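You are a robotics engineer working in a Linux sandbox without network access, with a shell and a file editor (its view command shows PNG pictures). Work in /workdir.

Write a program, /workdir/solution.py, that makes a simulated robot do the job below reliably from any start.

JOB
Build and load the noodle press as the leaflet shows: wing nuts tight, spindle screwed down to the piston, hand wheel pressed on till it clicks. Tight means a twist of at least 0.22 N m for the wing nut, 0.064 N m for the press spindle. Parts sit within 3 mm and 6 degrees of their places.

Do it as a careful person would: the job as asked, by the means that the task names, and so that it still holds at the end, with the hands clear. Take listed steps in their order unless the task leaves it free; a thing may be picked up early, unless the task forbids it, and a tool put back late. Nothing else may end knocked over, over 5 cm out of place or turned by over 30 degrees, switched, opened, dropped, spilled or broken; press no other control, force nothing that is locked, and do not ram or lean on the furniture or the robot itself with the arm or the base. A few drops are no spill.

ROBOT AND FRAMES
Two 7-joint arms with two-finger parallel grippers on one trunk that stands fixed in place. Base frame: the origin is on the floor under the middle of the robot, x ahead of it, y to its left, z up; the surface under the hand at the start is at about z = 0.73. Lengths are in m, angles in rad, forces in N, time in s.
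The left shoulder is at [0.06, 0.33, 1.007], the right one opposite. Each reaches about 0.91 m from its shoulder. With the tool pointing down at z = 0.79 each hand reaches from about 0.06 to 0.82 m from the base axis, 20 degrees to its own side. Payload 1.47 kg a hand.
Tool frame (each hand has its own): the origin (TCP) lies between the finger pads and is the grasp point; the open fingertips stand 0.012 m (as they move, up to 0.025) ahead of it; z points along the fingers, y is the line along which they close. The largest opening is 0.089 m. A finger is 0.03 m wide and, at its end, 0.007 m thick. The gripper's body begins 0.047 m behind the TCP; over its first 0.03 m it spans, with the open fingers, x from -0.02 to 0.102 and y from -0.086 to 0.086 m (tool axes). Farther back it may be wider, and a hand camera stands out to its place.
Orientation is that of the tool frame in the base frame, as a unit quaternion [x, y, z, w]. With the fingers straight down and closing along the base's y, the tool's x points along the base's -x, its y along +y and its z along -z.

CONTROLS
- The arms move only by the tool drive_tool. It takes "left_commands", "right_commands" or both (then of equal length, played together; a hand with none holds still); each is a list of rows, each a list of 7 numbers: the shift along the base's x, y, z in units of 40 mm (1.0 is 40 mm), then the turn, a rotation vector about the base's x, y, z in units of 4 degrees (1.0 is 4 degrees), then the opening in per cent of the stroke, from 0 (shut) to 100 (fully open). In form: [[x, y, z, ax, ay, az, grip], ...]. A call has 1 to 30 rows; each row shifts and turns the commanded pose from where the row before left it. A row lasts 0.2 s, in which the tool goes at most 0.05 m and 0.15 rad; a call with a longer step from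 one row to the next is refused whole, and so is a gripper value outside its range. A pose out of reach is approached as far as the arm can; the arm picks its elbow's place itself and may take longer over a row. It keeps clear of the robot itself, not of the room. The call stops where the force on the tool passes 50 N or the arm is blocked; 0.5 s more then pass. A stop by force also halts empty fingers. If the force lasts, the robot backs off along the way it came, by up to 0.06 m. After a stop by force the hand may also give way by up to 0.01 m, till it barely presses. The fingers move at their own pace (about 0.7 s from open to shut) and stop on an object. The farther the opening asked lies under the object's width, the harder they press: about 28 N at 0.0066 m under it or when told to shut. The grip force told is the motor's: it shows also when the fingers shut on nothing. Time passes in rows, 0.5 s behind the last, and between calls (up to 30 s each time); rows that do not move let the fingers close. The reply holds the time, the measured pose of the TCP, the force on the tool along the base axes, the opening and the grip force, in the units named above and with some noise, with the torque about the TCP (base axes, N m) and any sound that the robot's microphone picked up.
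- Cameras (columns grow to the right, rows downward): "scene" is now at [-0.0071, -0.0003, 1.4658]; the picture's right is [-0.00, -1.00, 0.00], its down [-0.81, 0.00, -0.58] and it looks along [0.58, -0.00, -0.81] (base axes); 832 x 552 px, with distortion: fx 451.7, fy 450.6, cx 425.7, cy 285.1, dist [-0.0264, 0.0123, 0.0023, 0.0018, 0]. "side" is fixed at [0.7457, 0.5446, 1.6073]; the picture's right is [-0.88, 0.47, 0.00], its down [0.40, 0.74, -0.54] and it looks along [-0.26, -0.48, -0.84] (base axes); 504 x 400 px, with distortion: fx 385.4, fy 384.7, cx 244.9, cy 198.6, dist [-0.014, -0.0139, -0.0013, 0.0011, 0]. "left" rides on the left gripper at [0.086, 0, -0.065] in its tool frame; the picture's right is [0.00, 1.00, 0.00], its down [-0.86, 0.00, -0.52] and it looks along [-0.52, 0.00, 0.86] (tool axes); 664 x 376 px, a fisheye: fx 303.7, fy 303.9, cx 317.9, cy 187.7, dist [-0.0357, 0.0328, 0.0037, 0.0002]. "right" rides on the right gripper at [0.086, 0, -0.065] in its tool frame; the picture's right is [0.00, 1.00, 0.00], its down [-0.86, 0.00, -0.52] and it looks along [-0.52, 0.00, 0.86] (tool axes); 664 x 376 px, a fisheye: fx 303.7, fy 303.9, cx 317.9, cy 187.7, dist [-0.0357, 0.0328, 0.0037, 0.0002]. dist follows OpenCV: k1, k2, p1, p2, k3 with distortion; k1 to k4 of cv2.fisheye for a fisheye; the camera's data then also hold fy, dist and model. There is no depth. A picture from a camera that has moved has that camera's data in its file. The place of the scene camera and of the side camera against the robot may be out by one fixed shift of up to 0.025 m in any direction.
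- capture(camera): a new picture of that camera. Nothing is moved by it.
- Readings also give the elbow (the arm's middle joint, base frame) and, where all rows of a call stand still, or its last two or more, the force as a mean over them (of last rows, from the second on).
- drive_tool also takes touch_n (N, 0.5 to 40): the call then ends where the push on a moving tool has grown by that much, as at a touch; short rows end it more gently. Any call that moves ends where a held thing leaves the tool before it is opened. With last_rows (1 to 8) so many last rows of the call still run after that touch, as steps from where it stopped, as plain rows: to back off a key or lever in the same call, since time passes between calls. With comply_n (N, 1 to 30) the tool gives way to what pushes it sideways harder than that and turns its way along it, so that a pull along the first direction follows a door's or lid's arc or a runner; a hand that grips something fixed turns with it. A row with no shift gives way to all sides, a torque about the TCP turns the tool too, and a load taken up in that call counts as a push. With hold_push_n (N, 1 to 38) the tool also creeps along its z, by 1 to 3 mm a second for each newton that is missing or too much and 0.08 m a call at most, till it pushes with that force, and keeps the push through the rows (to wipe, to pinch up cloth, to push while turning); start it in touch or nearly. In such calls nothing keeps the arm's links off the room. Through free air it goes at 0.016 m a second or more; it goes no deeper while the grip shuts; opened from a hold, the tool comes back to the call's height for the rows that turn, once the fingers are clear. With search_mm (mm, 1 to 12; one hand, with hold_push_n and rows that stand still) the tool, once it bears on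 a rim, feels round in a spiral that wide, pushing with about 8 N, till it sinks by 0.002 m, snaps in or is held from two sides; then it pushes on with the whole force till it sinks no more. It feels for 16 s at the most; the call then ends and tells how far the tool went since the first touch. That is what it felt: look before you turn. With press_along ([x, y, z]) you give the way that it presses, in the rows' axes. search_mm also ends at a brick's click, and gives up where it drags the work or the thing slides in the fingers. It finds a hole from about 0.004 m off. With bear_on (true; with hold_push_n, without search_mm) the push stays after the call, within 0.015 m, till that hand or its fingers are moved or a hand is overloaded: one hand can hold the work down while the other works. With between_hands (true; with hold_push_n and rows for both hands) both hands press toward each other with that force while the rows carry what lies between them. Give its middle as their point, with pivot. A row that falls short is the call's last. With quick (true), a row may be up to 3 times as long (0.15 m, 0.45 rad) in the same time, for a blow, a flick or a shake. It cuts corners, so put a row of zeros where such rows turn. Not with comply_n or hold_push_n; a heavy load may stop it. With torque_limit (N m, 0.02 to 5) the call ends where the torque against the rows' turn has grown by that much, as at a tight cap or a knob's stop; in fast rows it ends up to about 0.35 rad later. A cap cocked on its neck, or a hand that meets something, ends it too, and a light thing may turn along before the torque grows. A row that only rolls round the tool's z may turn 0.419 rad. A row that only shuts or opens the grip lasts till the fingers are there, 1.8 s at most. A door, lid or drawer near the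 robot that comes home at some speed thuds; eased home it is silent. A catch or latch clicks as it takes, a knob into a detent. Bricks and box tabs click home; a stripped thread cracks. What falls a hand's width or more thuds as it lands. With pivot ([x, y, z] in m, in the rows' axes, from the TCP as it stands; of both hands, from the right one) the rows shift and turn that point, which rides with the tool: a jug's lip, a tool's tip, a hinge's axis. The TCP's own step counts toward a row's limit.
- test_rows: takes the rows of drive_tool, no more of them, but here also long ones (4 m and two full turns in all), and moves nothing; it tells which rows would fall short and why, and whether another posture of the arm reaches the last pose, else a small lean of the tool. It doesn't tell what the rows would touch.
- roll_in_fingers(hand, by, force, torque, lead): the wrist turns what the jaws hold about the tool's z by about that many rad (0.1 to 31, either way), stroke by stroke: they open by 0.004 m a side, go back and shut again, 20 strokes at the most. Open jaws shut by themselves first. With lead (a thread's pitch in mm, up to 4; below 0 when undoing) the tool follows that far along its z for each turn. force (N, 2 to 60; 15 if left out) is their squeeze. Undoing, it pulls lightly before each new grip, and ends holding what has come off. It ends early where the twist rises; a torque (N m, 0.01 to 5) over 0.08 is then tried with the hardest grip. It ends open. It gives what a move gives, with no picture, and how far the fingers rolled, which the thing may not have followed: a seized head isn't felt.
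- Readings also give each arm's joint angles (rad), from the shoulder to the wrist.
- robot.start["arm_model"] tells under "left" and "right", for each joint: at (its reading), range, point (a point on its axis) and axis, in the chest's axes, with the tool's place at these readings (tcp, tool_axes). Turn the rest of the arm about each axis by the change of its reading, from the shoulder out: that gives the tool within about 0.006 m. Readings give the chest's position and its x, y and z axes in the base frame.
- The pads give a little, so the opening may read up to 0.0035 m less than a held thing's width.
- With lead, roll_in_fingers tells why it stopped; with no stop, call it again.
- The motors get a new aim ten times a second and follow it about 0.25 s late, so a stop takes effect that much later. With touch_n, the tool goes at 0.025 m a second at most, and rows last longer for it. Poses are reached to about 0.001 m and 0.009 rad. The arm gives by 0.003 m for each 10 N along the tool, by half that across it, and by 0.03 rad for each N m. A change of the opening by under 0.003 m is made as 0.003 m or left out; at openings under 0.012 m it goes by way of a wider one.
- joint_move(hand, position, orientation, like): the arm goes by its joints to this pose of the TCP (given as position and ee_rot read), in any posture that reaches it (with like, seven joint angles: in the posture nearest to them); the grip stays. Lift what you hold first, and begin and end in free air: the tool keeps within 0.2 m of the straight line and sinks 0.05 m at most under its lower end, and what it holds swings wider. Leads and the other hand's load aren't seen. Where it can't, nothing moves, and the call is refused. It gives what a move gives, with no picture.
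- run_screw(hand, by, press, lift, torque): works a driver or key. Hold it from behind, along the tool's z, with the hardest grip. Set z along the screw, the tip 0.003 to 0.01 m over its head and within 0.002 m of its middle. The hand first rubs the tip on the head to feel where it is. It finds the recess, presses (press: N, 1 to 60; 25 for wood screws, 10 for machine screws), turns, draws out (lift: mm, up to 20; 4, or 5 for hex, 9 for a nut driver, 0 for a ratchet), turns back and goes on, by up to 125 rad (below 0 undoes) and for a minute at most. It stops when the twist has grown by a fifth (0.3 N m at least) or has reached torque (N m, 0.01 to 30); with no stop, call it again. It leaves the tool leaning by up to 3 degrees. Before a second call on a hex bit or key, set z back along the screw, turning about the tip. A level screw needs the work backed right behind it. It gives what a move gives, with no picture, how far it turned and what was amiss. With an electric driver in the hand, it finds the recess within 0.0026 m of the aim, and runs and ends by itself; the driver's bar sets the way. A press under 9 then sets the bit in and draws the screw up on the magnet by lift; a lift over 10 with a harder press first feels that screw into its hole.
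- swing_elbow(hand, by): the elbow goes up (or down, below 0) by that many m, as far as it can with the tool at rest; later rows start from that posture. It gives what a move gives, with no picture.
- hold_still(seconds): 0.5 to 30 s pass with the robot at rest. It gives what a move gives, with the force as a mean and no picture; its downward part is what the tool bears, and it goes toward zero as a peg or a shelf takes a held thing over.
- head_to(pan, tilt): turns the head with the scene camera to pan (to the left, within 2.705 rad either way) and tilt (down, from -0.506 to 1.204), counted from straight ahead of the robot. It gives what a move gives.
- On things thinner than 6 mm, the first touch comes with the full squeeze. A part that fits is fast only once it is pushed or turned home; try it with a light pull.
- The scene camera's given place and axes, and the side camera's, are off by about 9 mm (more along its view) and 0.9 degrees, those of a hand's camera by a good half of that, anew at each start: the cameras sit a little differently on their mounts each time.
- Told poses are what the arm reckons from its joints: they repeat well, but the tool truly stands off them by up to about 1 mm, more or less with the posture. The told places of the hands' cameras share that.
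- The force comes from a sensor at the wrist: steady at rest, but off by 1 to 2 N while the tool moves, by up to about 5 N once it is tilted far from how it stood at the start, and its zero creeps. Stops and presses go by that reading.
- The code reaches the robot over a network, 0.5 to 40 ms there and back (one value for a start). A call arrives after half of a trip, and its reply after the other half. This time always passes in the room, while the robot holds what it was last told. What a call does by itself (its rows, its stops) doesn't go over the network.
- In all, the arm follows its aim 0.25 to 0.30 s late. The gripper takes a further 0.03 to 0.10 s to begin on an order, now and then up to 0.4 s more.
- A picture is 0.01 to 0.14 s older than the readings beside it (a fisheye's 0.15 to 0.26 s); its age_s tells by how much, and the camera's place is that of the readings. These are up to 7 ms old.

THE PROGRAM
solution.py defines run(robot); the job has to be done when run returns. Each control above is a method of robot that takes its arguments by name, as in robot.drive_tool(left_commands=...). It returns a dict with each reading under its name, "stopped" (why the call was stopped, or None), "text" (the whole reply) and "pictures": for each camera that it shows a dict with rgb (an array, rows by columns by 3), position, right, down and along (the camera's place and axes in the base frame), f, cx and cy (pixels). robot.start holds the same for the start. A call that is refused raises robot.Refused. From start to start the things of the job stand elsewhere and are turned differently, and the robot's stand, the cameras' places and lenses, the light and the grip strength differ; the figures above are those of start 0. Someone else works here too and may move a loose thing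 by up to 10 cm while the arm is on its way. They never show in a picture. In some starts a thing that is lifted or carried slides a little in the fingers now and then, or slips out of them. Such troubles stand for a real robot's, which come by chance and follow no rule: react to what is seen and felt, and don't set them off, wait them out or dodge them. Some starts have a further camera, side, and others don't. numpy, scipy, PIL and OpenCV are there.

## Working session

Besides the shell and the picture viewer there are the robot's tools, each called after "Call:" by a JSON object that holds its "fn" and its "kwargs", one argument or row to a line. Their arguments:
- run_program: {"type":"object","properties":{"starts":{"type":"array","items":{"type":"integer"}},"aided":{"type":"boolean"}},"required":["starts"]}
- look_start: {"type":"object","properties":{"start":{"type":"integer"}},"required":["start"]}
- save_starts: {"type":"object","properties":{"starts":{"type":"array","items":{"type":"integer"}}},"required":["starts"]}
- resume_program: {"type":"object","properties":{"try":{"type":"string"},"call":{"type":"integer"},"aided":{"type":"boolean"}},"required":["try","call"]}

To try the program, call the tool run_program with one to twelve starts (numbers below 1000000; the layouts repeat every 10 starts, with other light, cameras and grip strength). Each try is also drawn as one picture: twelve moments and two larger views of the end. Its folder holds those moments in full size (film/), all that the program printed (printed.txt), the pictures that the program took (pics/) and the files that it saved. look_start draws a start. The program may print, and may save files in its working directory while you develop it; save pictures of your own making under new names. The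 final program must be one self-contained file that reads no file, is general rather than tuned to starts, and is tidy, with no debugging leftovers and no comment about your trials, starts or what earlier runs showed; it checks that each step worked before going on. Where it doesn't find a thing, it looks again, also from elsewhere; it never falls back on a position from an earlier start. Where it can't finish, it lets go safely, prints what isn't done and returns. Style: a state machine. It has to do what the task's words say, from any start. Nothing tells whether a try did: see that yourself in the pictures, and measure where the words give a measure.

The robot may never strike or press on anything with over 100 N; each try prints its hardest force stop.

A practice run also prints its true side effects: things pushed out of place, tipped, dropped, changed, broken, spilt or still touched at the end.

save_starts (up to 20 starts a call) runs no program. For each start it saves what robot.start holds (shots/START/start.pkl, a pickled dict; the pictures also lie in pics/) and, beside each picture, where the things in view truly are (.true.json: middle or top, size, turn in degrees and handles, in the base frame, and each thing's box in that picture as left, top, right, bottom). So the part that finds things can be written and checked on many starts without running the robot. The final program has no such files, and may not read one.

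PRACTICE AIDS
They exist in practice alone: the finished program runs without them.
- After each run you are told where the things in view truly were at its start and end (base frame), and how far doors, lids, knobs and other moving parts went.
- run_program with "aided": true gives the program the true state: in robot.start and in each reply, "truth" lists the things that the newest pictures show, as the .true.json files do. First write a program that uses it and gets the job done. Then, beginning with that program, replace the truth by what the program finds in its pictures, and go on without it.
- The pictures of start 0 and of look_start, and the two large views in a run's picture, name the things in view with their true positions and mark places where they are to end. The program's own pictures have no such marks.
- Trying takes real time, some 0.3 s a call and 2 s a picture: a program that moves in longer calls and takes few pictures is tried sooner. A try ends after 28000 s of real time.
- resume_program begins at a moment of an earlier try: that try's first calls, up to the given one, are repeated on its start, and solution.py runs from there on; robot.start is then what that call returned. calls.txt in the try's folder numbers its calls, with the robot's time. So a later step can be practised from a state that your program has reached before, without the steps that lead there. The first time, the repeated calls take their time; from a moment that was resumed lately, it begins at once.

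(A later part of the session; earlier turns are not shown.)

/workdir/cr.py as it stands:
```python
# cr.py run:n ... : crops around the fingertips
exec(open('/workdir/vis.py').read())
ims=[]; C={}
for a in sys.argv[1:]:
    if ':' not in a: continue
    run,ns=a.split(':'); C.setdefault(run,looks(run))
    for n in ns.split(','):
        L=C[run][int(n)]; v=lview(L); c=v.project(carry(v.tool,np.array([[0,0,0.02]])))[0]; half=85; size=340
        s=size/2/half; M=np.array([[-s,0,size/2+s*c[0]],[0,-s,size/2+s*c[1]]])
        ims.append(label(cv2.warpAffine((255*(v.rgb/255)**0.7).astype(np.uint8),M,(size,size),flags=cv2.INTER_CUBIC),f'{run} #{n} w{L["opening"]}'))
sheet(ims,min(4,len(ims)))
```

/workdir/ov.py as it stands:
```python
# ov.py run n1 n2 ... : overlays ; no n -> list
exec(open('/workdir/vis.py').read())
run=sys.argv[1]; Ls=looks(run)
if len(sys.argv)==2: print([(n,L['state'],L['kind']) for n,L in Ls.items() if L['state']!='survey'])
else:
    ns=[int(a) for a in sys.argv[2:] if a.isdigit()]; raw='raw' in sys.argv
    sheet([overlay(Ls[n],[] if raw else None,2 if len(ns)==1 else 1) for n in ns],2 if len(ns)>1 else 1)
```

Call:
{"fn": "run_program", "kwargs": {
  "starts": [0,1,2,3,4,5,6,7,8,9]
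}}

```text
start 0: the program ran to its end; ended at 39 s after 28 calls; force stops 0; side effects: none; picture: runs/013_start0/film.png
truly, at the start (base frame, m): noodle press base middle [0.456, 0.031, 0.818], turned 1.0 degrees; noodle bowl middle [0.58, 0.177, 0.744], turned -83.0 degrees; bamboo sieve middle [0.555, 0.314, 0.749], turned -61.0 degrees; short pillar middle [0.665, 0.088, 0.755], turned -99.0 degrees; long pillar middle [0.428, 0.248, 0.765], turned -55.0 degrees; short pillar middle [0.765, 0.251, 0.755], turned 142.0 degrees; long pillar middle [0.374, 0.172, 0.765], turned 70.0 degrees; ring yoke middle [0.69, -0.053, 0.736], turned -90.0 degrees; press bridge middle [0.768, -0.02, 0.74], turned -90.0 degrees; brass die middle [0.414, -0.338, 0.742], turned 101.0 degrees; copper die middle [0.55, -0.33, 0.742], turned 149.0 degrees; black die middle [0.597, -0.16, 0.742], turned 90.0 degrees; red seal middle [0.717, -0.232, 0.756], turned -87.0 degrees; brass barrel middle [0.637, 0.324, 0.755], turned 178.0 degrees; rice dough middle [0.904, 0.259, 0.754], turned -66.0 degrees; wooden piston middle [0.728, 0.381, 0.742], turned 96.0 degrees
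truly, at the end (base frame, m): noodle press base middle [0.456, 0.031, 0.818], turned 1.0 degrees; noodle bowl middle [0.58, 0.177, 0.744], turned -83.0 degrees; bamboo sieve middle [0.555, 0.314, 0.749], turned -61.0 degrees; short pillar middle [0.665, 0.088, 0.755], turned -99.0 degrees; long pillar middle [0.428, 0.248, 0.765], turned -55.0 degrees; short pillar middle [0.765, 0.251, 0.755], turned 142.0 degrees; long pillar middle [0.374, 0.172, 0.765], turned 70.0 degrees; ring yoke middle [0.69, -0.053, 0.736], turned -90.0 degrees; press bridge middle [0.768, -0.02, 0.74], turned -90.0 degrees; brass die middle [0.414, -0.338, 0.742], turned 101.0 degrees; copper die middle [0.55, -0.33, 0.742], turned 149.0 degrees; black die middle [0.597, -0.16, 0.742], turned 90.0 degrees; red seal middle [0.717, -0.233, 0.756], turned -87.0 degrees; brass barrel middle [0.637, 0.324, 0.755], turned 178.0 degrees; rice dough middle [0.904, 0.259, 0.754], turned -66.0 degrees; wooden piston middle [0.728, 0.381, 0.742], turned 96.0 degrees
done 0 t 39.4 cpu 1 MB 136

start 1: the program ran to its end; ended at 40 s after 28 calls; force stops 0; side effects: none; picture: runs/013_start1/film.png
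truly, at the start (base frame, m): noodle press base middle [0.568, -0.02, 0.818], turned -90.0 degrees; noodle bowl middle [0.55, 0.2, 0.744], turned -111.0 degrees; bamboo sieve middle [0.313, 0.135, 0.749], turned -74.0 degrees; short pillar middle [0.393, 0.23, 0.755], turned -13.0 degrees; long pillar middle [0.783, 0.345, 0.765], turned 30.0 degrees; short pillar middle [0.447, 0.07, 0.755], turned 80.0 degrees; long pillar middle [0.725, 0.325, 0.765], turned -58.0 degrees; ring yoke middle [0.691, -0.045, 0.736], turned 98.0 degrees; press bridge middle [0.768, -0.02, 0.74], turned -90.0 degrees; brass die middle [0.425, -0.048, 0.742], turned -71.0 degrees; copper die middle [0.585, -0.307, 0.742], turned -142.0 degrees; black die middle [0.415, -0.155, 0.742], turned -141.0 degrees; red seal middle [0.713, -0.258, 0.756], turned -75.0 degrees; brass barrel middle [0.694, 0.459, 0.755], turned -30.0 degrees; rice dough middle [0.696, 0.115, 0.754], turned 16.0 degrees; wooden piston middle [0.55, 0.334, 0.742], turned 165.0 degrees
truly, at the end (base frame, m): noodle press base middle [0.568, -0.02, 0.818], turned -90.0 degrees; noodle bowl middle [0.55, 0.2, 0.744], turned -111.0 degrees; bamboo sieve middle [0.313, 0.135, 0.749], turned -74.0 degrees; short pillar middle [0.393, 0.23, 0.755], turned -13.0 degrees; long pillar middle [0.783, 0.345, 0.765], turned 30.0 degrees; short pillar middle [0.447, 0.07, 0.755], turned 80.0 degrees; long pillar middle [0.725, 0.325, 0.765], turned -58.0 degrees; ring yoke middle [0.691, -0.045, 0.736], turned 98.0 degrees; press bridge middle [0.768, -0.02, 0.74], turned -90.0 degrees; brass die middle [0.425, -0.048, 0.742], turned -71.0 degrees; copper die middle [0.585, -0.307, 0.742], turned -142.0 degrees; black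 die middle [0.415, -0.155, 0.742], turned -141.0 degrees; red seal middle [0.713, -0.258, 0.756], turned -75.0 degrees; brass barrel middle [0.694, 0.459, 0.755], turned -30.0 degrees; rice dough middle [0.696, 0.115, 0.754], turned 16.0 degrees; wooden piston middle [0.55, 0.334, 0.742], turned 165.0 degrees
done 0 t 39.9 cpu 2 MB 135

start 2: the program ran to its end; ended at 40 s after 28 calls; force stops 0; side effects: none; picture: runs/013_start2/film.png
truly, at the start (base frame, m): noodle press base middle [0.56, -0.063, 0.818], turned -88.0 degrees; noodle bowl middle [0.33, 0.102, 0.744], turned -74.0 degrees; bamboo sieve middle [0.44, 0.366, 0.749], turned -87.0 degrees; short pillar middle [0.584, 0.129, 0.755], turned -59.0 degrees; long pillar middle [0.578, 0.208, 0.765], turned -27.0 degrees; short pillar middle [0.866, 0.302, 0.755], turned 169.0 degrees; long pillar middle [0.489, 0.255, 0.765], turned -165.0 degrees; ring yoke middle [0.689, -0.014, 0.736], turned -88.0 degrees; press bridge middle [0.761, 0.036, 0.74], turned -93.0 degrees; brass die middle [0.413, -0.098, 0.742], turned -148.0 degrees; copper die middle [0.485, -0.362, 0.742], turned -24.0 degrees; black die middle [0.564, -0.278, 0.742], turned 16.0 degrees; red seal middle [0.721, -0.245, 0.756], turned -90.0 degrees; brass barrel middle [0.585, 0.325, 0.755], turned -7.0 degrees; rice dough middle [0.627, 0.385, 0.754], turned 40.0 degrees; wooden piston middle [0.737, 0.341, 0.742], turned -125.0 degrees
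truly, at the end (base frame, m): noodle press base middle [0.56, -0.063, 0.818], turned -88.0 degrees; noodle bowl middle [0.33, 0.102, 0.744], turned -74.0 degrees; bamboo sieve middle [0.44, 0.366, 0.749], turned -87.0 degrees; short pillar middle [0.584, 0.129, 0.755], turned -59.0 degrees; long pillar middle [0.578, 0.208, 0.765], turned -27.0 degrees; short pillar middle [0.866, 0.302, 0.755], turned 169.0 degrees; long pillar middle [0.489, 0.255, 0.765], turned -165.0 degrees; ring yoke middle [0.689, -0.014, 0.736], turned -88.0 degrees; press bridge middle [0.761, 0.036, 0.74], turned -93.0 degrees; brass die middle [0.442, -0.055, 0.742], turned -144.0 degrees; copper die middle [0.485, -0.362, 0.742], turned -24.0 degrees; black die middle [0.564, -0.278, 0.742], turned 16.0 degrees; red seal middle [0.413, -0.101, 0.732], turned -90.0 degrees; brass barrel middle [0.585, 0.325, 0.755], turned -7.0 degrees; rice dough middle [0.627, 0.385, 0.754], turned 40.0 degrees; wooden piston middle [0.737, 0.341, 0.742], turned -125.0 degrees
done 0 t 40.2 cpu 1 MB 137

start 3: the program ran to its end; ended at 39 s after 28 calls; force stops 0; side effects: none; picture: runs/013_start3/film.png
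truly, at the start (base frame, m): noodle press base middle [0.461, 0.093, 0.818], turned 10.0 degrees; noodle bowl middle [0.414, 0.28, 0.744], turned 59.0 degrees; bamboo sieve middle [0.536, 0.267, 0.749], turned -99.0 degrees; short pillar middle [0.744, 0.477, 0.755], turned 32.0 degrees; long pillar middle [0.83, 0.326, 0.765], turned 124.0 degrees; short pillar middle [0.599, 0.312, 0.755], turned 179.0 degrees; long pillar middle [0.78, 0.364, 0.765], turned -146.0 degrees; ring yoke middle [0.7, -0.008, 0.736], turned -90.0 degrees; press bridge middle [0.768, 0.03, 0.74], turned -90.0 degrees; brass die middle [0.59, -0.067, 0.742], turned 89.0 degrees; copper die middle [0.294, -0.195, 0.742], turned -22.0 degrees; black die middle [0.501, -0.066, 0.742], turned 150.0 degrees; red seal middle [0.718, -0.22, 0.756], turned -87.0 degrees; brass barrel middle [0.651, 0.238, 0.755], turned 66.0 degrees; rice dough middle [0.568, 0.441, 0.754], turned 123.0 degrees; wooden piston middle [0.656, 0.338, 0.742], turned 168.0 degrees
truly, at the end (base frame, m): noodle press base middle [0.461, 0.093, 0.818], turned 10.0 degrees; noodle bowl middle [0.414, 0.28, 0.744], turned 59.0 degrees; bamboo sieve middle [0.536, 0.267, 0.749], turned -99.0 degrees; short pillar middle [0.744, 0.477, 0.755], turned 32.0 degrees; long pillar middle [0.83, 0.326, 0.765], turned 124.0 degrees; short pillar middle [0.599, 0.312, 0.755], turned 179.0 degrees; long pillar middle [0.78, 0.364, 0.765], turned -146.0 degrees; ring yoke middle [0.7, -0.008, 0.736], turned -90.0 degrees; press bridge middle [0.768, 0.03, 0.74], turned -90.0 degrees; brass die middle [0.59, -0.067, 0.742], turned 89.0 degrees; copper die middle [0.294, -0.195, 0.742], turned -22.0 degrees; black die middle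 [0.501, -0.066, 0.742], turned 150.0 degrees; red seal middle [0.591, -0.068, 0.754], turned 2.0 degrees; brass barrel middle [0.651, 0.238, 0.755], turned 66.0 degrees; rice dough middle [0.568, 0.441, 0.754], turned 123.0 degrees; wooden piston middle [0.656, 0.338, 0.742], turned 168.0 degrees
done 0 t 39.2 cpu 1 MB 135

start 4: the program ran to its end; ended at 38 s after 28 calls; force stops 0; side effects: none; picture: runs/013_start4/film.png
truly, at the start (base frame, m): noodle press base middle [0.463, -0.094, 0.818], turned 178.0 degrees; noodle bowl middle [0.393, 0.25, 0.744], turned 4.0 degrees; bamboo sieve middle [0.59, 0.108, 0.749], turned 97.0 degrees; short pillar middle [0.516, 0.051, 0.755], turned -52.0 degrees; long pillar middle [0.574, 0.331, 0.765], turned -109.0 degrees; short pillar middle [0.723, 0.434, 0.755], turned 152.0 degrees; long pillar middle [0.601, 0.197, 0.765], turned 33.0 degrees; ring yoke middle [0.684, -0.071, 0.736], turned -89.0 degrees; press bridge middle [0.768, -0.02, 0.74], turned -90.0 degrees; brass die middle [0.525, -0.265, 0.742], turned 3.0 degrees; copper die middle [0.384, -0.306, 0.742], turned 78.0 degrees; black die middle [0.466, -0.387, 0.742], turned -120.0 degrees; red seal middle [0.721, -0.245, 0.756], turned -90.0 degrees; brass barrel middle [0.374, 0.104, 0.755], turned -31.0 degrees; rice dough middle [0.83, 0.276, 0.754], turned -128.0 degrees; wooden piston middle [0.626, 0.339, 0.742], turned -13.0 degrees
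truly, at the end (base frame, m): noodle press base middle [0.463, -0.094, 0.818], turned 178.0 degrees; noodle bowl middle [0.393, 0.25, 0.744], turned 4.0 degrees; bamboo sieve middle [0.59, 0.108, 0.749], turned 97.0 degrees; short pillar middle [0.516, 0.051, 0.755], turned -52.0 degrees; long pillar middle [0.574, 0.331, 0.765], turned -109.0 degrees; short pillar middle [0.723, 0.434, 0.755], turned 152.0 degrees; long pillar middle [0.601, 0.197, 0.765], turned 33.0 degrees; ring yoke middle [0.684, -0.071, 0.736], turned -89.0 degrees; press bridge middle [0.768, -0.02, 0.74], turned -90.0 degrees; brass die middle [0.525, -0.265, 0.742], turned 3.0 degrees; copper die middle [0.384, -0.306, 0.742], turned 78.0 degrees; black die middle [0.466, -0.387, 0.742], turned -120.0 degrees; red seal middle [0.524, -0.259, 0.753], turned -100.0 degrees; brass barrel middle [0.374, 0.104, 0.755], turned -31.0 degrees; rice dough middle [0.83, 0.276, 0.754], turned -128.0 degrees; wooden piston middle [0.626, 0.339, 0.742], turned -13.0 degrees
done 0 t 38.0 cpu 1 MB 136

start 5: the program ran to its end; ended at 9 s after 2 calls; force stops 0; side effects: none; picture: runs/013_start5/film.png
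truly, at the start (base frame, m): noodle press base middle [0.438, -0.114, 0.818], turned -6.0 degrees; noodle bowl middle [0.376, 0.27, 0.744], turned -34.0 degrees; bamboo sieve middle [0.516, 0.209, 0.749], turned -165.0 degrees; short pillar middle [0.557, -0.005, 0.755], turned -72.0 degrees; long pillar middle [0.647, 0.262, 0.765], turned 83.0 degrees; short pillar middle [0.573, 0.139, 0.755], turned 83.0 degrees; long pillar middle [0.619, 0.396, 0.765], turned 165.0 degrees; ring yoke middle [0.688, 0.019, 0.736], turned -90.0 degrees; press bridge middle [0.767, 0.022, 0.74], turned -91.0 degrees; brass die middle [0.531, -0.238, 0.742], turned -93.0 degrees; copper die middle [0.507, -0.314, 0.742], turned -90.0 degrees; black die middle [0.622, -0.178, 0.742], turned -10.0 degrees; red seal middle [0.806, -0.195, 0.756], turned -118.0 degrees; brass barrel middle [0.736, 0.462, 0.755], turned -92.0 degrees; rice dough middle [0.764, 0.221, 0.754], turned -92.0 degrees; wooden piston middle [0.569, 0.3, 0.742], turned -116.0 degrees
truly, at the end (base frame, m): noodle press base middle [0.438, -0.114, 0.818], turned -6.0 degrees; noodle bowl middle [0.376, 0.27, 0.744], turned -34.0 degrees; bamboo sieve middle [0.516, 0.209, 0.749], turned -165.0 degrees; short pillar middle [0.557, -0.005, 0.755], turned -72.0 degrees; long pillar middle [0.647, 0.262, 0.765], turned 83.0 degrees; short pillar middle [0.573, 0.139, 0.755], turned 83.0 degrees; long pillar middle [0.619, 0.396, 0.765], turned 165.0 degrees; ring yoke middle [0.688, 0.019, 0.736], turned -90.0 degrees; press bridge middle [0.767, 0.022, 0.74], turned -91.0 degrees; brass die middle [0.531, -0.238, 0.742], turned -93.0 degrees; copper die middle [0.507, -0.314, 0.742], turned -90.0 degrees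; black die middle [0.622, -0.178, 0.742], turned -10.0 degrees; red seal middle [0.806, -0.195, 0.756], turned -118.0 degrees; brass barrel middle [0.736, 0.462, 0.755], turned -92.0 degrees; rice dough middle [0.764, 0.221, 0.754], turned -92.0 degrees; wooden piston middle [0.569, 0.3, 0.742], turned -116.0 degrees
 in EXPERIMENT
    A.opening = {'out': 0.062, 'in': 0.0}.get(mode, 0.028); job.travel(A, backed_off(tool(seal.pose), 0.05))
                                                            ~~~~~~~~~~^^^^^^^^^^^^^^^^^^^^^^^^^^^^^^^^^^^^^^
  File "solution.py", line 1479, in travel
    arm.follow(route(arm, arm.aim, goal, self.obstacles(self.plan.thing if load else None), opening, load))
    ~~~~~~~~~~^^^^^^^^^^^^^^^^^^^^^^^^^^^^^^^^^^^^^^^^^^^^^^^^^^^^^^^^^^^^^^^^^^^^^^^^^^^^^^^^^^^^^^^^^^^^^
  File "solution.py", line 978, in follow
    raise Trouble(stopped)
<run_path>.Trouble: the arm fell short

done 0 t 9.2 cpu 1 MB 120

start 6: the program ran to its end; ended at 40 s after 28 calls; force stops 0; side effects: none; picture: runs/013_start6/film.png
truly, at the start (base frame, m): noodle press base middle [0.574, -0.014, 0.818], turned -89.0 degrees; noodle bowl middle [0.543, 0.194, 0.744], turned -99.0 degrees; bamboo sieve middle [0.533, 0.363, 0.749], turned 121.0 degrees; short pillar middle [0.415, 0.07, 0.755], turned -9.0 degrees; long pillar middle [0.805, 0.262, 0.765], turned -155.0 degrees; short pillar middle [0.659, 0.214, 0.755], turned 32.0 degrees; long pillar middle [0.361, 0.121, 0.765], turned 123.0 degrees; ring yoke middle [0.689, -0.029, 0.736], turned -90.0 degrees; press bridge middle [0.768, -0.02, 0.74], turned -90.0 degrees; brass die middle [0.437, -0.353, 0.742], turned 84.0 degrees; copper die middle [0.36, -0.264, 0.742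], turned 33.0 degrees; black die middle [0.377, -0.159, 0.742], turned 123.0 degrees; red seal middle [0.732, -0.243, 0.756], turned -101.0 degrees; brass barrel middle [0.634, 0.31, 0.755], turned -114.0 degrees; rice dough middle [0.652, 0.152, 0.754], turned -96.0 degrees; wooden piston middle [0.746, 0.172, 0.742], turned -6.0 degrees
truly, at the end (base frame, m): noodle press base middle [0.574, -0.014, 0.818], turned -89.0 degrees; noodle bowl middle [0.543, 0.194, 0.744], turned -99.0 degrees; bamboo sieve middle [0.533, 0.363, 0.749], turned 121.0 degrees; short pillar middle [0.415, 0.07, 0.755], turned -9.0 degrees; long pillar middle [0.805, 0.262, 0.765], turned -155.0 degrees; short pillar middle [0.659, 0.214, 0.755], turned 32.0 degrees; long pillar middle [0.361, 0.121, 0.765], turned 123.0 degrees; ring yoke middle [0.689, -0.029, 0.736], turned -90.0 degrees; press bridge middle [0.768, -0.02, 0.74], turned -90.0 degrees; brass die middle [0.437, -0.353, 0.742], turned 84.0 degrees; copper die middle [0.36, -0.264, 0.742], turned 33.0 degrees; black die middle [0.377, -0.159, 0.742], turned 123.0 degrees; red seal middle [0.722, -0.252, 0.754], turned -100.0 degrees; brass barrel middle [0.634, 0.31, 0.755], turned -114.0 degrees; rice dough middle [0.652, 0.152, 0.754], turned -96.0 degrees; wooden piston middle [0.746, 0.172, 0.742], turned -6.0 degrees
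done 0 t 40.2 cpu 1 MB 135

start 7: the program ran to its end; ended at 36 s after 27 calls; force stops 0; side effects: np seal is still touched; picture: runs/013_start7/film.png
truly, at the start (base frame, m): noodle press base middle [0.551, 0.048, 0.818], turned -85.0 degrees; noodle bowl middle [0.445, 0.281, 0.744], turned -176.0 degrees; bamboo sieve middle [0.581, 0.412, 0.749], turned 83.0 degrees; short pillar middle [0.677, 0.478, 0.755], turned -28.0 degrees; long pillar middle [0.413, 0.054, 0.765], turned 80.0 degrees; short pillar middle [0.802, 0.317, 0.755], turned -62.0 degrees; long pillar middle [0.511, 0.411, 0.765], turned -160.0 degrees; ring yoke middle [0.688, 0.058, 0.736], turned -91.0 degrees; press bridge middle [0.763, 0.032, 0.74], turned -91.0 degrees; brass die middle [0.518, -0.262, 0.742], turned 90.0 degrees; copper die middle [0.774, -0.369, 0.742], turned -96.0 degrees; black die middle [0.388, -0.11, 0.742], turned -53.0 degrees; red seal middle [0.726, -0.191, 0.756], turned -93.0 degrees; brass barrel middle [0.679, 0.268, 0.755], turned 56.0 degrees; rice dough middle [0.747, 0.267, 0.754], turned 78.0 degrees; wooden piston middle [0.739, 0.43, 0.742], turned 169.0 degrees
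truly, at the end (base frame, m): noodle press base middle [0.551, 0.048, 0.818], turned -85.0 degrees; noodle bowl middle [0.445, 0.281, 0.744], turned -176.0 degrees; bamboo sieve middle [0.581, 0.412, 0.749], turned 83.0 degrees; short pillar middle [0.677, 0.478, 0.755], turned -28.0 degrees; long pillar middle [0.413, 0.054, 0.765], turned 80.0 degrees; short pillar middle [0.802, 0.317, 0.755], turned -62.0 degrees; long pillar middle [0.511, 0.411, 0.765], turned -160.0 degrees; ring yoke middle [0.688, 0.058, 0.736], turned -91.0 degrees; press bridge middle [0.763, 0.032, 0.74], turned -91.0 degrees; brass die middle [0.518, -0.262, 0.742], turned 90.0 degrees; copper die middle [0.774, -0.369, 0.742], turned -96.0 degrees; black die middle [0.388, -0.11, 0.742], turned -53.0 degrees; red seal middle [0.512, -0.262, 0.797], turned -93.0 degrees; brass barrel middle [0.679, 0.268, 0.755], turned 56.0 degrees; rice dough middle [0.747, 0.267, 0.754], turned 78.0 degrees; wooden piston middle [0.739, 0.43, 0.742], turned 169.0 degrees
done 0 t 35.5 cpu 1 MB 136

start 8: the program ran to its end; ended at 39 s after 28 calls; force stops 0; side effects: none; picture: runs/013_start8/film.png
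truly, at the start (base frame, m): noodle press base middle [0.519, -0.115, 0.818], turned -90.0 degrees; noodle bowl middle [0.754, 0.315, 0.744], turned -147.0 degrees; bamboo sieve middle [0.607, 0.205, 0.749], turned -129.0 degrees; short pillar middle [0.396, 0.113, 0.755], turned 63.0 degrees; long pillar middle [0.422, -0.017, 0.765], turned -105.0 degrees; short pillar middle [0.73, 0.217, 0.755], turned 41.0 degrees; long pillar middle [0.461, 0.145, 0.765], turned -150.0 degrees; ring yoke middle [0.668, -0.066, 0.736], turned -96.0 degrees; press bridge middle [0.768, -0.12, 0.74], turned -90.0 degrees; brass die middle [0.381, -0.416, 0.742], turned -147.0 degrees; copper die middle [0.624, -0.37, 0.742], turned -111.0 degrees; black die middle [0.38, -0.284, 0.742], turned -61.0 degrees; red seal middle [0.721, -0.345, 0.756], turned -90.0 degrees; brass barrel middle [0.697, 0.141, 0.755], turned -159.0 degrees; rice dough middle [0.575, 0.117, 0.754], turned -26.0 degrees; wooden piston middle [0.333, 0.166, 0.742], turned 52.0 degrees
truly, at the end (base frame, m): noodle press base middle [0.519, -0.115, 0.818], turned -90.0 degrees; noodle bowl middle [0.754, 0.315, 0.744], turned -147.0 degrees; bamboo sieve middle [0.607, 0.205, 0.749], turned -129.0 degrees; short pillar middle [0.396, 0.113, 0.755], turned 63.0 degrees; long pillar middle [0.422, -0.017, 0.765], turned -105.0 degrees; short pillar middle [0.73, 0.217, 0.755], turned 41.0 degrees; long pillar middle [0.461, 0.145, 0.765], turned -150.0 degrees; ring yoke middle [0.668, -0.066, 0.736], turned -96.0 degrees; press bridge middle [0.768, -0.12, 0.74], turned -90.0 degrees; brass die middle [0.433, -0.478, 0.742], turned -159.0 degrees; copper die middle [0.624, -0.37, 0.742], turned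 -111.0 degrees; black die middle [0.38, -0.284, 0.742], turned -61.0 degrees; red seal middle [0.72, -0.333, 0.753], turned -87.0 degrees; brass barrel middle [0.697, 0.141, 0.755], turned -159.0 degrees; rice dough middle [0.575, 0.117, 0.754], turned -26.0 degrees; wooden piston middle [0.333, 0.166, 0.742], turned 52.0 degrees
done 0 t 38.7 cpu 1 MB 134

start 9: the program ran to its end; ended at 38 s after 28 calls; force stops 0; side effects: np seal is still touched; picture: runs/013_start9/film.png
truly, at the start (base frame, m): noodle press base middle [0.568, -0.02, 0.818], turned -90.0 degrees; noodle bowl middle [0.378, 0.286, 0.744], turned 107.0 degrees; bamboo sieve middle [0.779, 0.362, 0.749], turned -104.0 degrees; short pillar middle [0.479, 0.203, 0.755], turned -131.0 degrees; long pillar middle [0.509, 0.315, 0.765], turned 85.0 degrees; short pillar middle [0.609, 0.367, 0.755], turned -19.0 degrees; long pillar middle [0.584, 0.217, 0.765], turned 164.0 degrees; ring yoke middle [0.692, -0.029, 0.736], turned -93.0 degrees; press bridge middle [0.763, -0.023, 0.74], turned -88.0 degrees; brass die middle [0.469, -0.237, 0.742], turned -79.0 degrees; copper die middle [0.383, -0.208, 0.742], turned 80.0 degrees; black die middle [0.408, -0.326, 0.742], turned -164.0 degrees; red seal middle [0.732, -0.232, 0.756], turned -84.0 degrees; brass barrel middle [0.61, 0.283, 0.755], turned -163.0 degrees; rice dough middle [0.7, 0.122, 0.754], turned -136.0 degrees; wooden piston middle [0.4, 0.077, 0.742], turned 6.0 degrees
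truly, at the end (base frame, m): noodle press base middle [0.568, -0.02, 0.818], turned -90.0 degrees; noodle bowl middle [0.378, 0.286, 0.744], turned 107.0 degrees; bamboo sieve middle [0.779, 0.362, 0.749], turned -104.0 degrees; short pillar middle [0.479, 0.203, 0.755], turned -131.0 degrees; long pillar middle [0.509, 0.315, 0.765], turned 85.0 degrees; short pillar middle [0.609, 0.367, 0.755], turned -19.0 degrees; long pillar middle [0.584, 0.217, 0.765], turned 164.0 degrees; ring yoke middle [0.692, -0.029, 0.736], turned -93.0 degrees; press bridge middle [0.763, -0.023, 0.74], turned -88.0 degrees; brass die middle [0.469, -0.237, 0.742], turned -79.0 degrees; copper die middle [0.383, -0.208, 0.742], turned 80.0 degrees; black die middle [0.408, -0.326, 0.742], turned -164.0 degrees; red seal middle [0.47, -0.24, 0.798], turned -86.0 degrees; brass barrel middle [0.61, 0.283, 0.755], turned -163.0 degrees; rice dough middle [0.7, 0.122, 0.754], turned -136.0 degrees; wooden piston middle [0.4, 0.077, 0.742], turned 6.0 degrees
done 0 t 38.0 cpu 1 MB 137
```

```bash
cd /workdir; export OMP_NUM_THREADS=1 OPENBLAS_NUM_THREADS=1; for k in 0 2 3 4 7 9; do echo == $k; grep -v -e capture -e fit runs/013_start$k/log.txt | tail -n +5 | sed -e 's/ q \[[^]]*\]//' -e 's/T \[[^]]*\]//' | cut -c1-150; done; python3 ov.py 013_start2;python3 ov.py 013_start7
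```

```text
== 0
  #6 t12  r n8 {'touch_n': 3.5} [0.7156, -0.2327, 0.7716] F [0.2, 0.2, 0.0]  w 0.062 0.0 
  #7 t14  r n4  [0.7157, -0.2328, 0.7717] F [0.05, -0.03, 0.02]  w 0.062 0.0 
  #9 t15  r n3  [0.7157, -0.2328, 0.7719] F [-0.08, -0.08, 0.22]  w 0.0304 1.2 
  #10 t17  r n4  [0.7157, -0.2327, 0.7717] F [-0.1, -0.06, 0.13]  w 0.03 0.7 
  #12 t18  r n5  [0.7155, -0.2328, 0.7754] F [-0.14, -0.29, 0.08]  w 0.0304 0.6 
  #14 t20  r n6  [0.7156, -0.2325, 0.7834] F [-0.02, -0.24, 0.03]  w 0.03 0.0 
  #16 t23  r n10  [0.7152, -0.2323, 0.8084] F [-0.17, -0.23, -0.1]  w 0.03 0.1 
  #18 t27 hold_still r n0 {'seconds': 4} [0.7152, -0.2323, 0.8083] F [-0.17, -0.22, -0.1]  w 0.03 0.1 
  #20 t32  r n19  [0.414, -0.3376, 0.8197] F [0.22, -0.08, 0.02]  w 0.03 0.1 
  #22 t34  r n6  [0.4138, -0.3379, 0.7854] F [0.02, -0.01, 0.08]  w 0.03 0.1 
  #23 t36  r n7 {'touch_n': 3.5} [0.4139, -0.3375, 0.7806] F [-0.2, 0.0, 0.1]  w 0.03 0.1 
  #25 t37  r n3  [0.4139, -0.3375, 0.7806] F [-0.04, -0.01, 0.18]  w 0.0499 0.0 
  #27 t39  r n9  [0.4139, -0.3377, 0.8212] F [-0.27, 0.02, 0.26]  w 0.0499 0.0 
== 2
  #6 t12  r n7 {'touch_n': 3.5} [0.7205, -0.2446, 0.7706] F [0.0, -0.1, 0.1]  w 0.062 0.1 
  #7 t13  r n4  [0.7206, -0.2445, 0.7708] F [0.11, -0.18, 0.07]  w 0.062 0.0 
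  #9 t15  r n3  [0.7201, -0.2445, 0.7716] F [0.14, -0.16, 1.55]  w 0.0196 3.6 
  #10 t16  r n4  [0.7201, -0.2445, 0.7716] F [-0.16, -0.14, 2.69]  w 0.0196 3.6 
  #12 t18  r n5  [0.7197, -0.2446, 0.7744] F [0.07, -0.14, 0.11]  w 0.0196 3.5 
  #14 t20  r n6  [0.7201, -0.2444, 0.7826] F [0.07, -0.08, -0.01]  w 0.0196 3.9 
  #16 t22  r n10  [0.72, -0.2451, 0.8083] F [0.12, -0.09, 0.08]  w 0.0196 2.8 
  #18 t27 hold_still r n0 {'seconds': 4} [0.72, -0.2451, 0.8083] F [0.16, -0.11, 0.05]  w 0.0196 3.0 
  #20 t33  r n26  [0.4119, -0.0988, 0.8192] F [0.41, -0.14, -0.2]  w 0.0196 3.5 
  #22 t34  r n6  [0.4121, -0.1, 0.7853] F [0.24, -0.13, 0.09]  w 0.0196 3.8 
  #23 t36  r n7 {'touch_n': 3.5} [0.4123, -0.0992, 0.7808] F [0.2, 0.1, 0.0]  w 0.0196 3.8 
  #25 t38  r n3  [0.4122, -0.0993, 0.7808] F [0.24, 0.0, 0.16]  w 0.0497 0.0 
  #27 t40  r n9  [0.4122, -0.0989, 0.8205] F [0.09, -0.01, 0.12]  w 0.0497 0.0 
== 3
  #6 t12  r n8 {'touch_n': 3.5} [0.7185, -0.2215, 0.7796] F [0.1, 0.1, 0.0]  w 0.062 0.1 
  #7 t14  r n4  [0.7186, -0.2215, 0.7798] F [0.12, 0.09, 0.01]  w 0.062 0.0 
  #9 t15  r n3  [0.7192, -0.2203, 0.783] F [-0.18, 1.15, 3.51]  w 0.0036 26.0 
  #10 t16  r n4  [0.7192, -0.2206, 0.783] F [-0.27, 1.38, 5.17]  w 0.0036 25.7 
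  #12 t18  r n5  [0.719, -0.2215, 0.7841] F [-0.06, -0.04, -0.02]  w 0.0036 25.2 
  #14 t20  r n6  [0.719, -0.2214, 0.792] F [-0.06, 0.09, -0.01]  w 0.0036 26.1 
  #16 t23  r n10  [0.719, -0.2218, 0.8173] F [0.01, -0.04, -0.1]  w 0.0036 26.6 
  #18 t27 hold_still r n0 {'seconds': 4} [0.719, -0.2218, 0.8173] F [0.04, -0.05, -0.15]  w 0.0036 26.2 
  #20 t31  r n15  [0.5896, -0.068, 0.8202] F [0.18, 0.03, -0.28]  w 0.0036 26.0 
  #22 t33  r n6  [0.5899, -0.0684, 0.7853] F [0.15, 0.16, -0.3]  w 0.0036 26.1 
  #23 t35  r n7 {'touch_n': 3.5} [0.5898, -0.0683, 0.7808] F [0.2, 0.2, 0.1]  w 0.0036 25.5 
  #25 t37  r n3  [0.5898, -0.0683, 0.7808] F [-0.05, 0.11, 0.02]  w 0.05 0.1 
  #27 t39  r n9  [0.5902, -0.0685, 0.8205] F [0.09, 0.14, 0.02]  w 0.05 0.0 
== 4
  #6 t12  r n7 {'touch_n': 3.5} [0.7225, -0.2448, 0.7752] F [-0.1, -0.4, 0.2]  w 0.0619 0.1 
  #7 t13  r n4  [0.7229, -0.2448, 0.7745] F [-0.02, -0.25, 0.1]  w 0.0619 0.0 
  #9 t15  r n3  [0.7227, -0.2447, 0.7754] F [-0.53, -0.25, 1.38]  w 0.0187 10.1 
  #10 t16  r n4  [0.7227, -0.2447, 0.7754] F [-0.63, -0.11, 2.38]  w 0.0187 10.7 
  #12 t18  r n5  [0.7226, -0.2446, 0.7783] F [0.01, -0.27, -0.14]  w 0.0187 10.7 
  #14 t20  r n6  [0.7224, -0.2448, 0.7866] F [0.02, -0.15, -0.1]  w 0.0187 10.7 
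  #16 t22  r n10  [0.7224, -0.2451, 0.812] F [-0.17, -0.08, -0.1]  w 0.0187 11.0 
  #18 t27 hold_still r n0 {'seconds': 4} [0.7224, -0.2451, 0.8119] F [-0.17, -0.1, -0.13]  w 0.0187 10.2 
  #20 t30  r n15  [0.5244, -0.2638, 0.8193] F [0.21, -0.07, -0.08]  w 0.0187 10.8 
  #22 t32  r n6  [0.5254, -0.2649, 0.7859] F [0.11, -0.38, -0.13]  w 0.0187 10.7 
  #23 t34  r n7 {'touch_n': 3.5} [0.5253, -0.2646, 0.78] F [0.0, -0.3, 0.4]  w 0.0187 10.4 
  #25 t36  r n3  [0.5253, -0.2646, 0.7801] F [-0.12, -0.25, 0.34]  w 0.0499 0.1 
  #27 t38  r n9  [0.5247, -0.2648, 0.8203] F [-0.2, -0.03, 0.09]  w 0.0499 0.0 
== 7
  #6 t11  r n4  [0.7428, -0.1915, 0.7808] F [0.01, 0.35, -0.07]  w 0.0276 0.1 
  #8 t12  r n3  [0.7427, -0.1913, 0.7799] F [-0.3, 0.45, 0.21]  w 0.0112 28.3 
  #9 t14  r n4  [0.7427, -0.1914, 0.7799] F [-0.25, 0.45, 0.25]  w 0.0112 28.1 
  #11 t15  r n5  [0.7426, -0.1916, 0.7845] F [0.0, 0.27, 0.05]  w 0.0112 28.1 
  #13 t17  r n6  [0.7426, -0.1916, 0.7922] F [-0.02, -0.02, -0.18]  w 0.0112 27.7 
  #15 t20  r n10  [0.7426, -0.1919, 0.8177] F [-0.06, 0.44, 0.06]  w 0.0112 27.8 
  #17 t24 hold_still r n0 {'seconds': 4} [0.7426, -0.1919, 0.8177] F [-0.06, 0.26, -0.03]  w 0.0112 28.0 
  #19 t28  r n16  [0.5339, -0.264, 0.8204] F [0.22, 0.18, -0.24]  w 0.0112 27.5 
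  #21 t30  r n6  [0.5349, -0.264, 0.7852] F [0.28, 0.24, -0.11]  w 0.0112 28.2 
  #22 t32  r n6 {'touch_n': 3.5} [0.5353, -0.2641, 0.7807] F [-0.3, 0.1, 0.2]  w 0.0108 27.2 
  #24 t33  r n3  [0.5353, -0.2641, 0.7807] F [-0.19, 0.19, 0.14]  w 0.026 0.1 
  #26 t36  r n9  [0.5349, -0.2636, 0.8203] F [0.12, 0.33, 0.26]  w 0.026 0.0 
== 9
  #6 t12  r n7 {'touch_n': 3.5} [0.7324, -0.2321, 0.7791] F [-0.4, 0.1, 0.3]  w 0.0 23.2 
  #7 t13  r n4  [0.7325, -0.232, 0.7793] F [-0.39, 0.14, 0.09]  w 0.0 22.8 
  #9 t15  r n3  [0.7325, -0.232, 0.7793] F [-0.4, 0.16, 0.06]  w 0.0124 0.1 
  #10 t16  r n4  [0.7325, -0.232, 0.7793] F [-0.39, 0.21, 0.06]  w 0.0124 0.0 
  #12 t18  r n5  [0.7322, -0.2319, 0.783] F [-0.38, 0.22, 0.12]  w 0.0124 0.0 
  #14 t20  r n6  [0.7319, -0.2323, 0.7911] F [-0.25, 0.09, 0.14]  w 0.0124 0.0 
  #16 t22  r n10  [0.732, -0.2321, 0.8165] F [-0.43, 0.11, -0.04]  w 0.0124 0.0 
  #18 t27 hold_still r n0 {'seconds': 4} [0.732, -0.2321, 0.8165] F [-0.45, 0.14, -0.02]  w 0.0124 0.0 
  #20 t31  r n17  [0.469, -0.2371, 0.8203] F [-0.14, 0.1, -0.05]  w 0.0124 0.0 
  #22 t32  r n6  [0.469, -0.2382, 0.7852] F [-0.21, -0.03, 0.05]  w 0.0124 0.0 
  #23 t34  r n6 {'touch_n': 3.5} [0.4693, -0.2379, 0.7802] F [-0.5, 0.1, 0.1]  w 0.0124 0.0 
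  #25 t36  r n3  [0.4694, -0.2379, 0.7803] F [-0.47, -0.06, 0.09]  w 0.0 22.6 
  #27 t38  r n9  [0.4695, -0.2382, 0.8209] F [-0.47, 0.08, 0.22]  w 0.0 22.7 
[(3, 'exp', 'seal'), (5, 'exp', 'seal'), (8, 'exp', 'seal'), (11, 'exp', 'seal'), (13, 'exp', 'seal'), (15, 'exp', 'seal'), (17, 'exp', 'seal'), (19, 'exp', 'seal'), (21, 'exp', 'seal'), (24, 'exp', 'seal'), (26, 'exp', 'seal'), (28, 'exp', 'seal')]
[(2, 'exp', 'seal'), (4, 'exp', 'seal'), (7, 'exp', 'seal'), (10, 'exp', 'seal'), (12, 'exp', 'seal'), (14, 'exp', 'seal'), (16, 'exp', 'seal'), (18, 'exp', 'seal'), (20, 'exp', 'seal'), (23, 'exp', 'seal'), (25, 'exp', 'seal'), (27, 'exp', 'seal')]
```

```bash
cd /workdir; export OMP_NUM_THREADS=1 OPENBLAS_NUM_THREADS=1; sed -i 's/size=340/size=270/; s/sheet(ims,min(4,len(ims)))/sheet(ims,min(5,len(ims)))/' cr.py; python3 cr.py 013_start0:8,11,13,15,17 013_start2:8,11,17,24,26 013_start4:11,17,24,26,28 013_start7:7,10,16,23,25 013_start9:8,11,17,24,26
```

```text
(no output)
```

View /workdir/tmp/a.png

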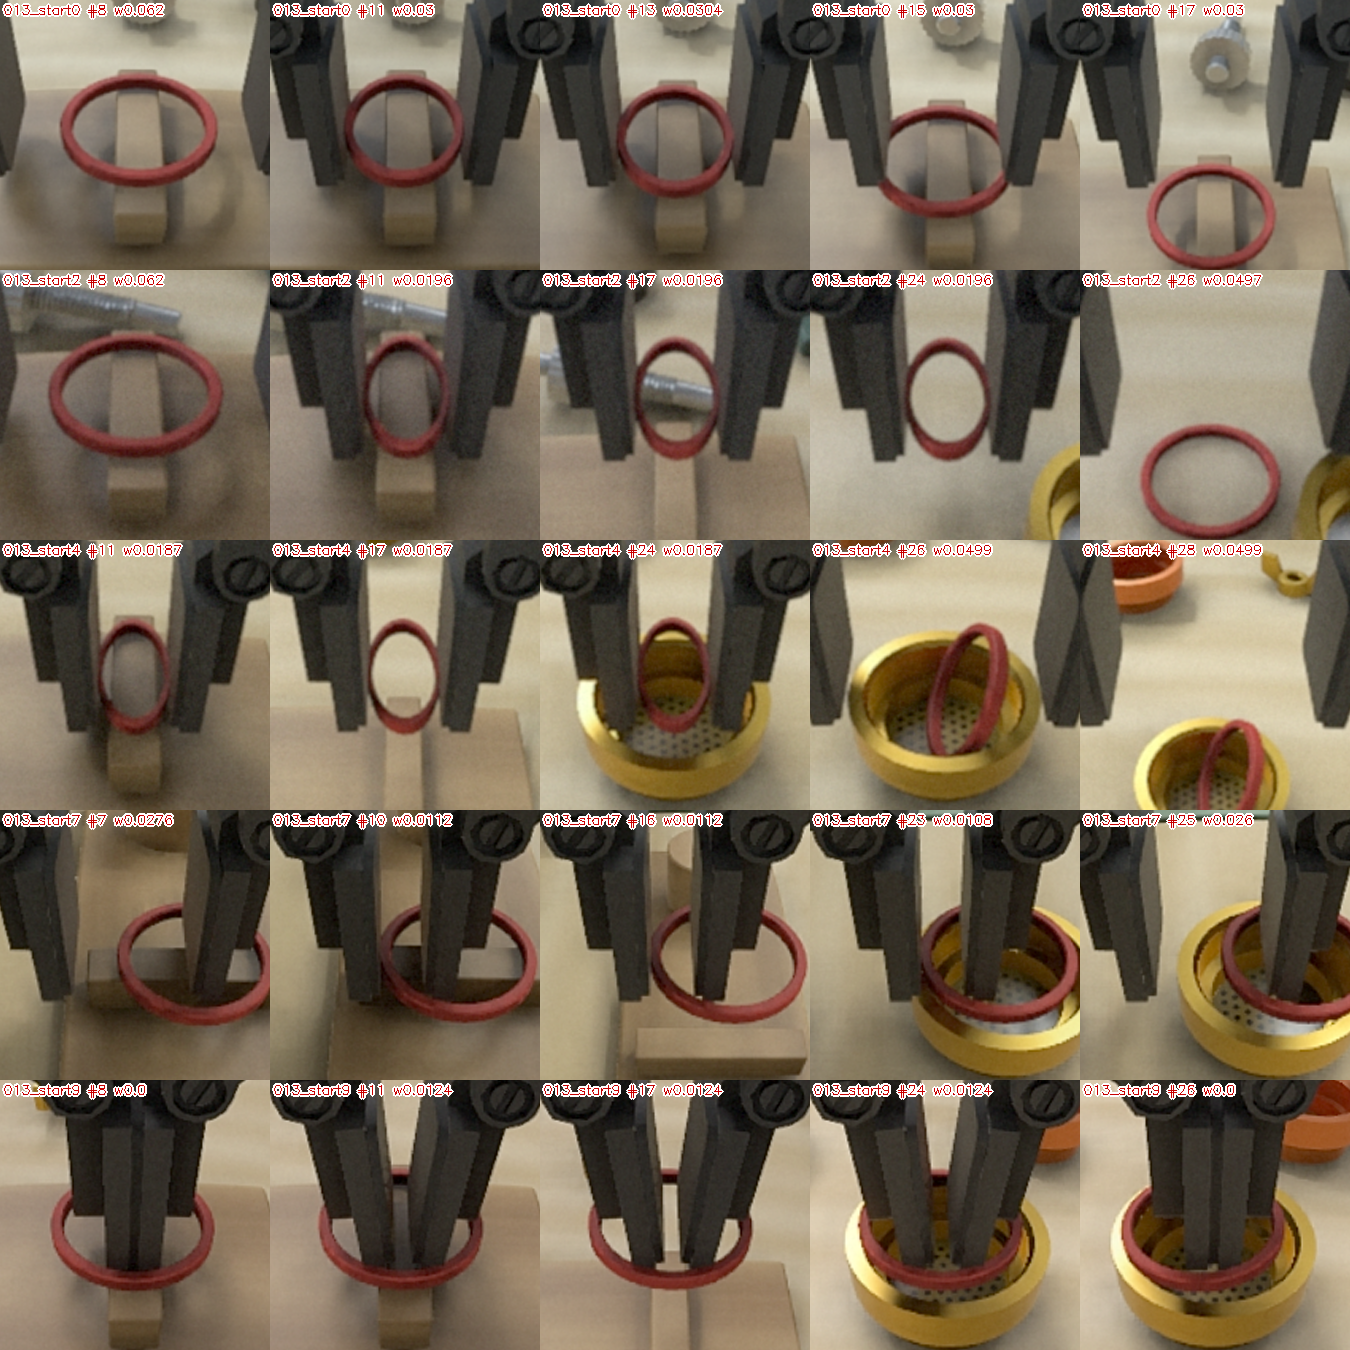

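```bash
cd /workdir; export OMP_NUM_THREADS=1 OPENBLAS_NUM_THREADS=1; grep -v -e capture runs/013_start6/log.txt | head -16| tail -n +3 | sed -e 's/ q \[[^]]*\]//' -e 's/T \[[^]]*\]//' | cut -c1-150; python3 cr.py 013_start6:5,8,11,13,15
```

```text
  #2 t8  r n4  [0.7309, -0.2598, 0.8308] F [-0.16, 0.09, -0.28]  w 0.0276 0.2 
    fit seal 0.71 d [-0.64 -0.83  0.  ] rot [0. 0. 0.] at [0.7324, -0.244, 0.754]
  #4 t10  r n6  [0.7297, -0.2603, 0.7924] F [-0.3, -0.09, 0.27]  w 0.0276 0.1 
    fit seal 0.60 d [-0.28  0.26  0.  ] rot [0. 0. 0.] at [0.7321, -0.2437, 0.754]
  #6 t13  r n8 {'touch_n': 3.5} [0.7296, -0.2592, 0.7803] F [-0.5, 0.0, 0.8]  w 0.0276 0.0 
  #7 t14  r n4  [0.7296, -0.2594, 0.7803] F [-0.3, 0.15, 0.69]  w 0.0276 0.1 
  #9 t16  r n3  [0.7296, -0.2593, 0.7803] F [-0.07, -0.1, 0.37]  w 0.0093 0.1 
  #10 t17  r n4  [0.7296, -0.2592, 0.7803] F [0.01, -0.17, 0.2]  w 0.0093 0.1 
  #12 t19  r n5  [0.7296, -0.2592, 0.7845] F [-0.21, -0.09, 0.22]  w 0.0093 0.1 
  #14 t21  r n6  [0.7294, -0.2592, 0.7928] F [-0.32, 0.15, 0.36]  w 0.0093 0.1 
  #16 t23  r n10  [0.7293, -0.2591, 0.818] F [-0.02, -0.32, -0.03]  w 0.0093 0.2 
  #18 t28 hold_still r n0 {'seconds': 4} [0.7293, -0.2591, 0.8179] F [0.02, -0.35, -0.12]  w 0.0093 0.1 
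  #20 t32  r n18  [0.4342, -0.369, 0.8211] F [0.07, -0.22, -0.19]  w 0.0093 0.1 
    fit brass die 0.69 d [-0.11 -0.57  0.  ] rot [0. 0. 0.] at [0.4375, -0.3538, 0.73]
```

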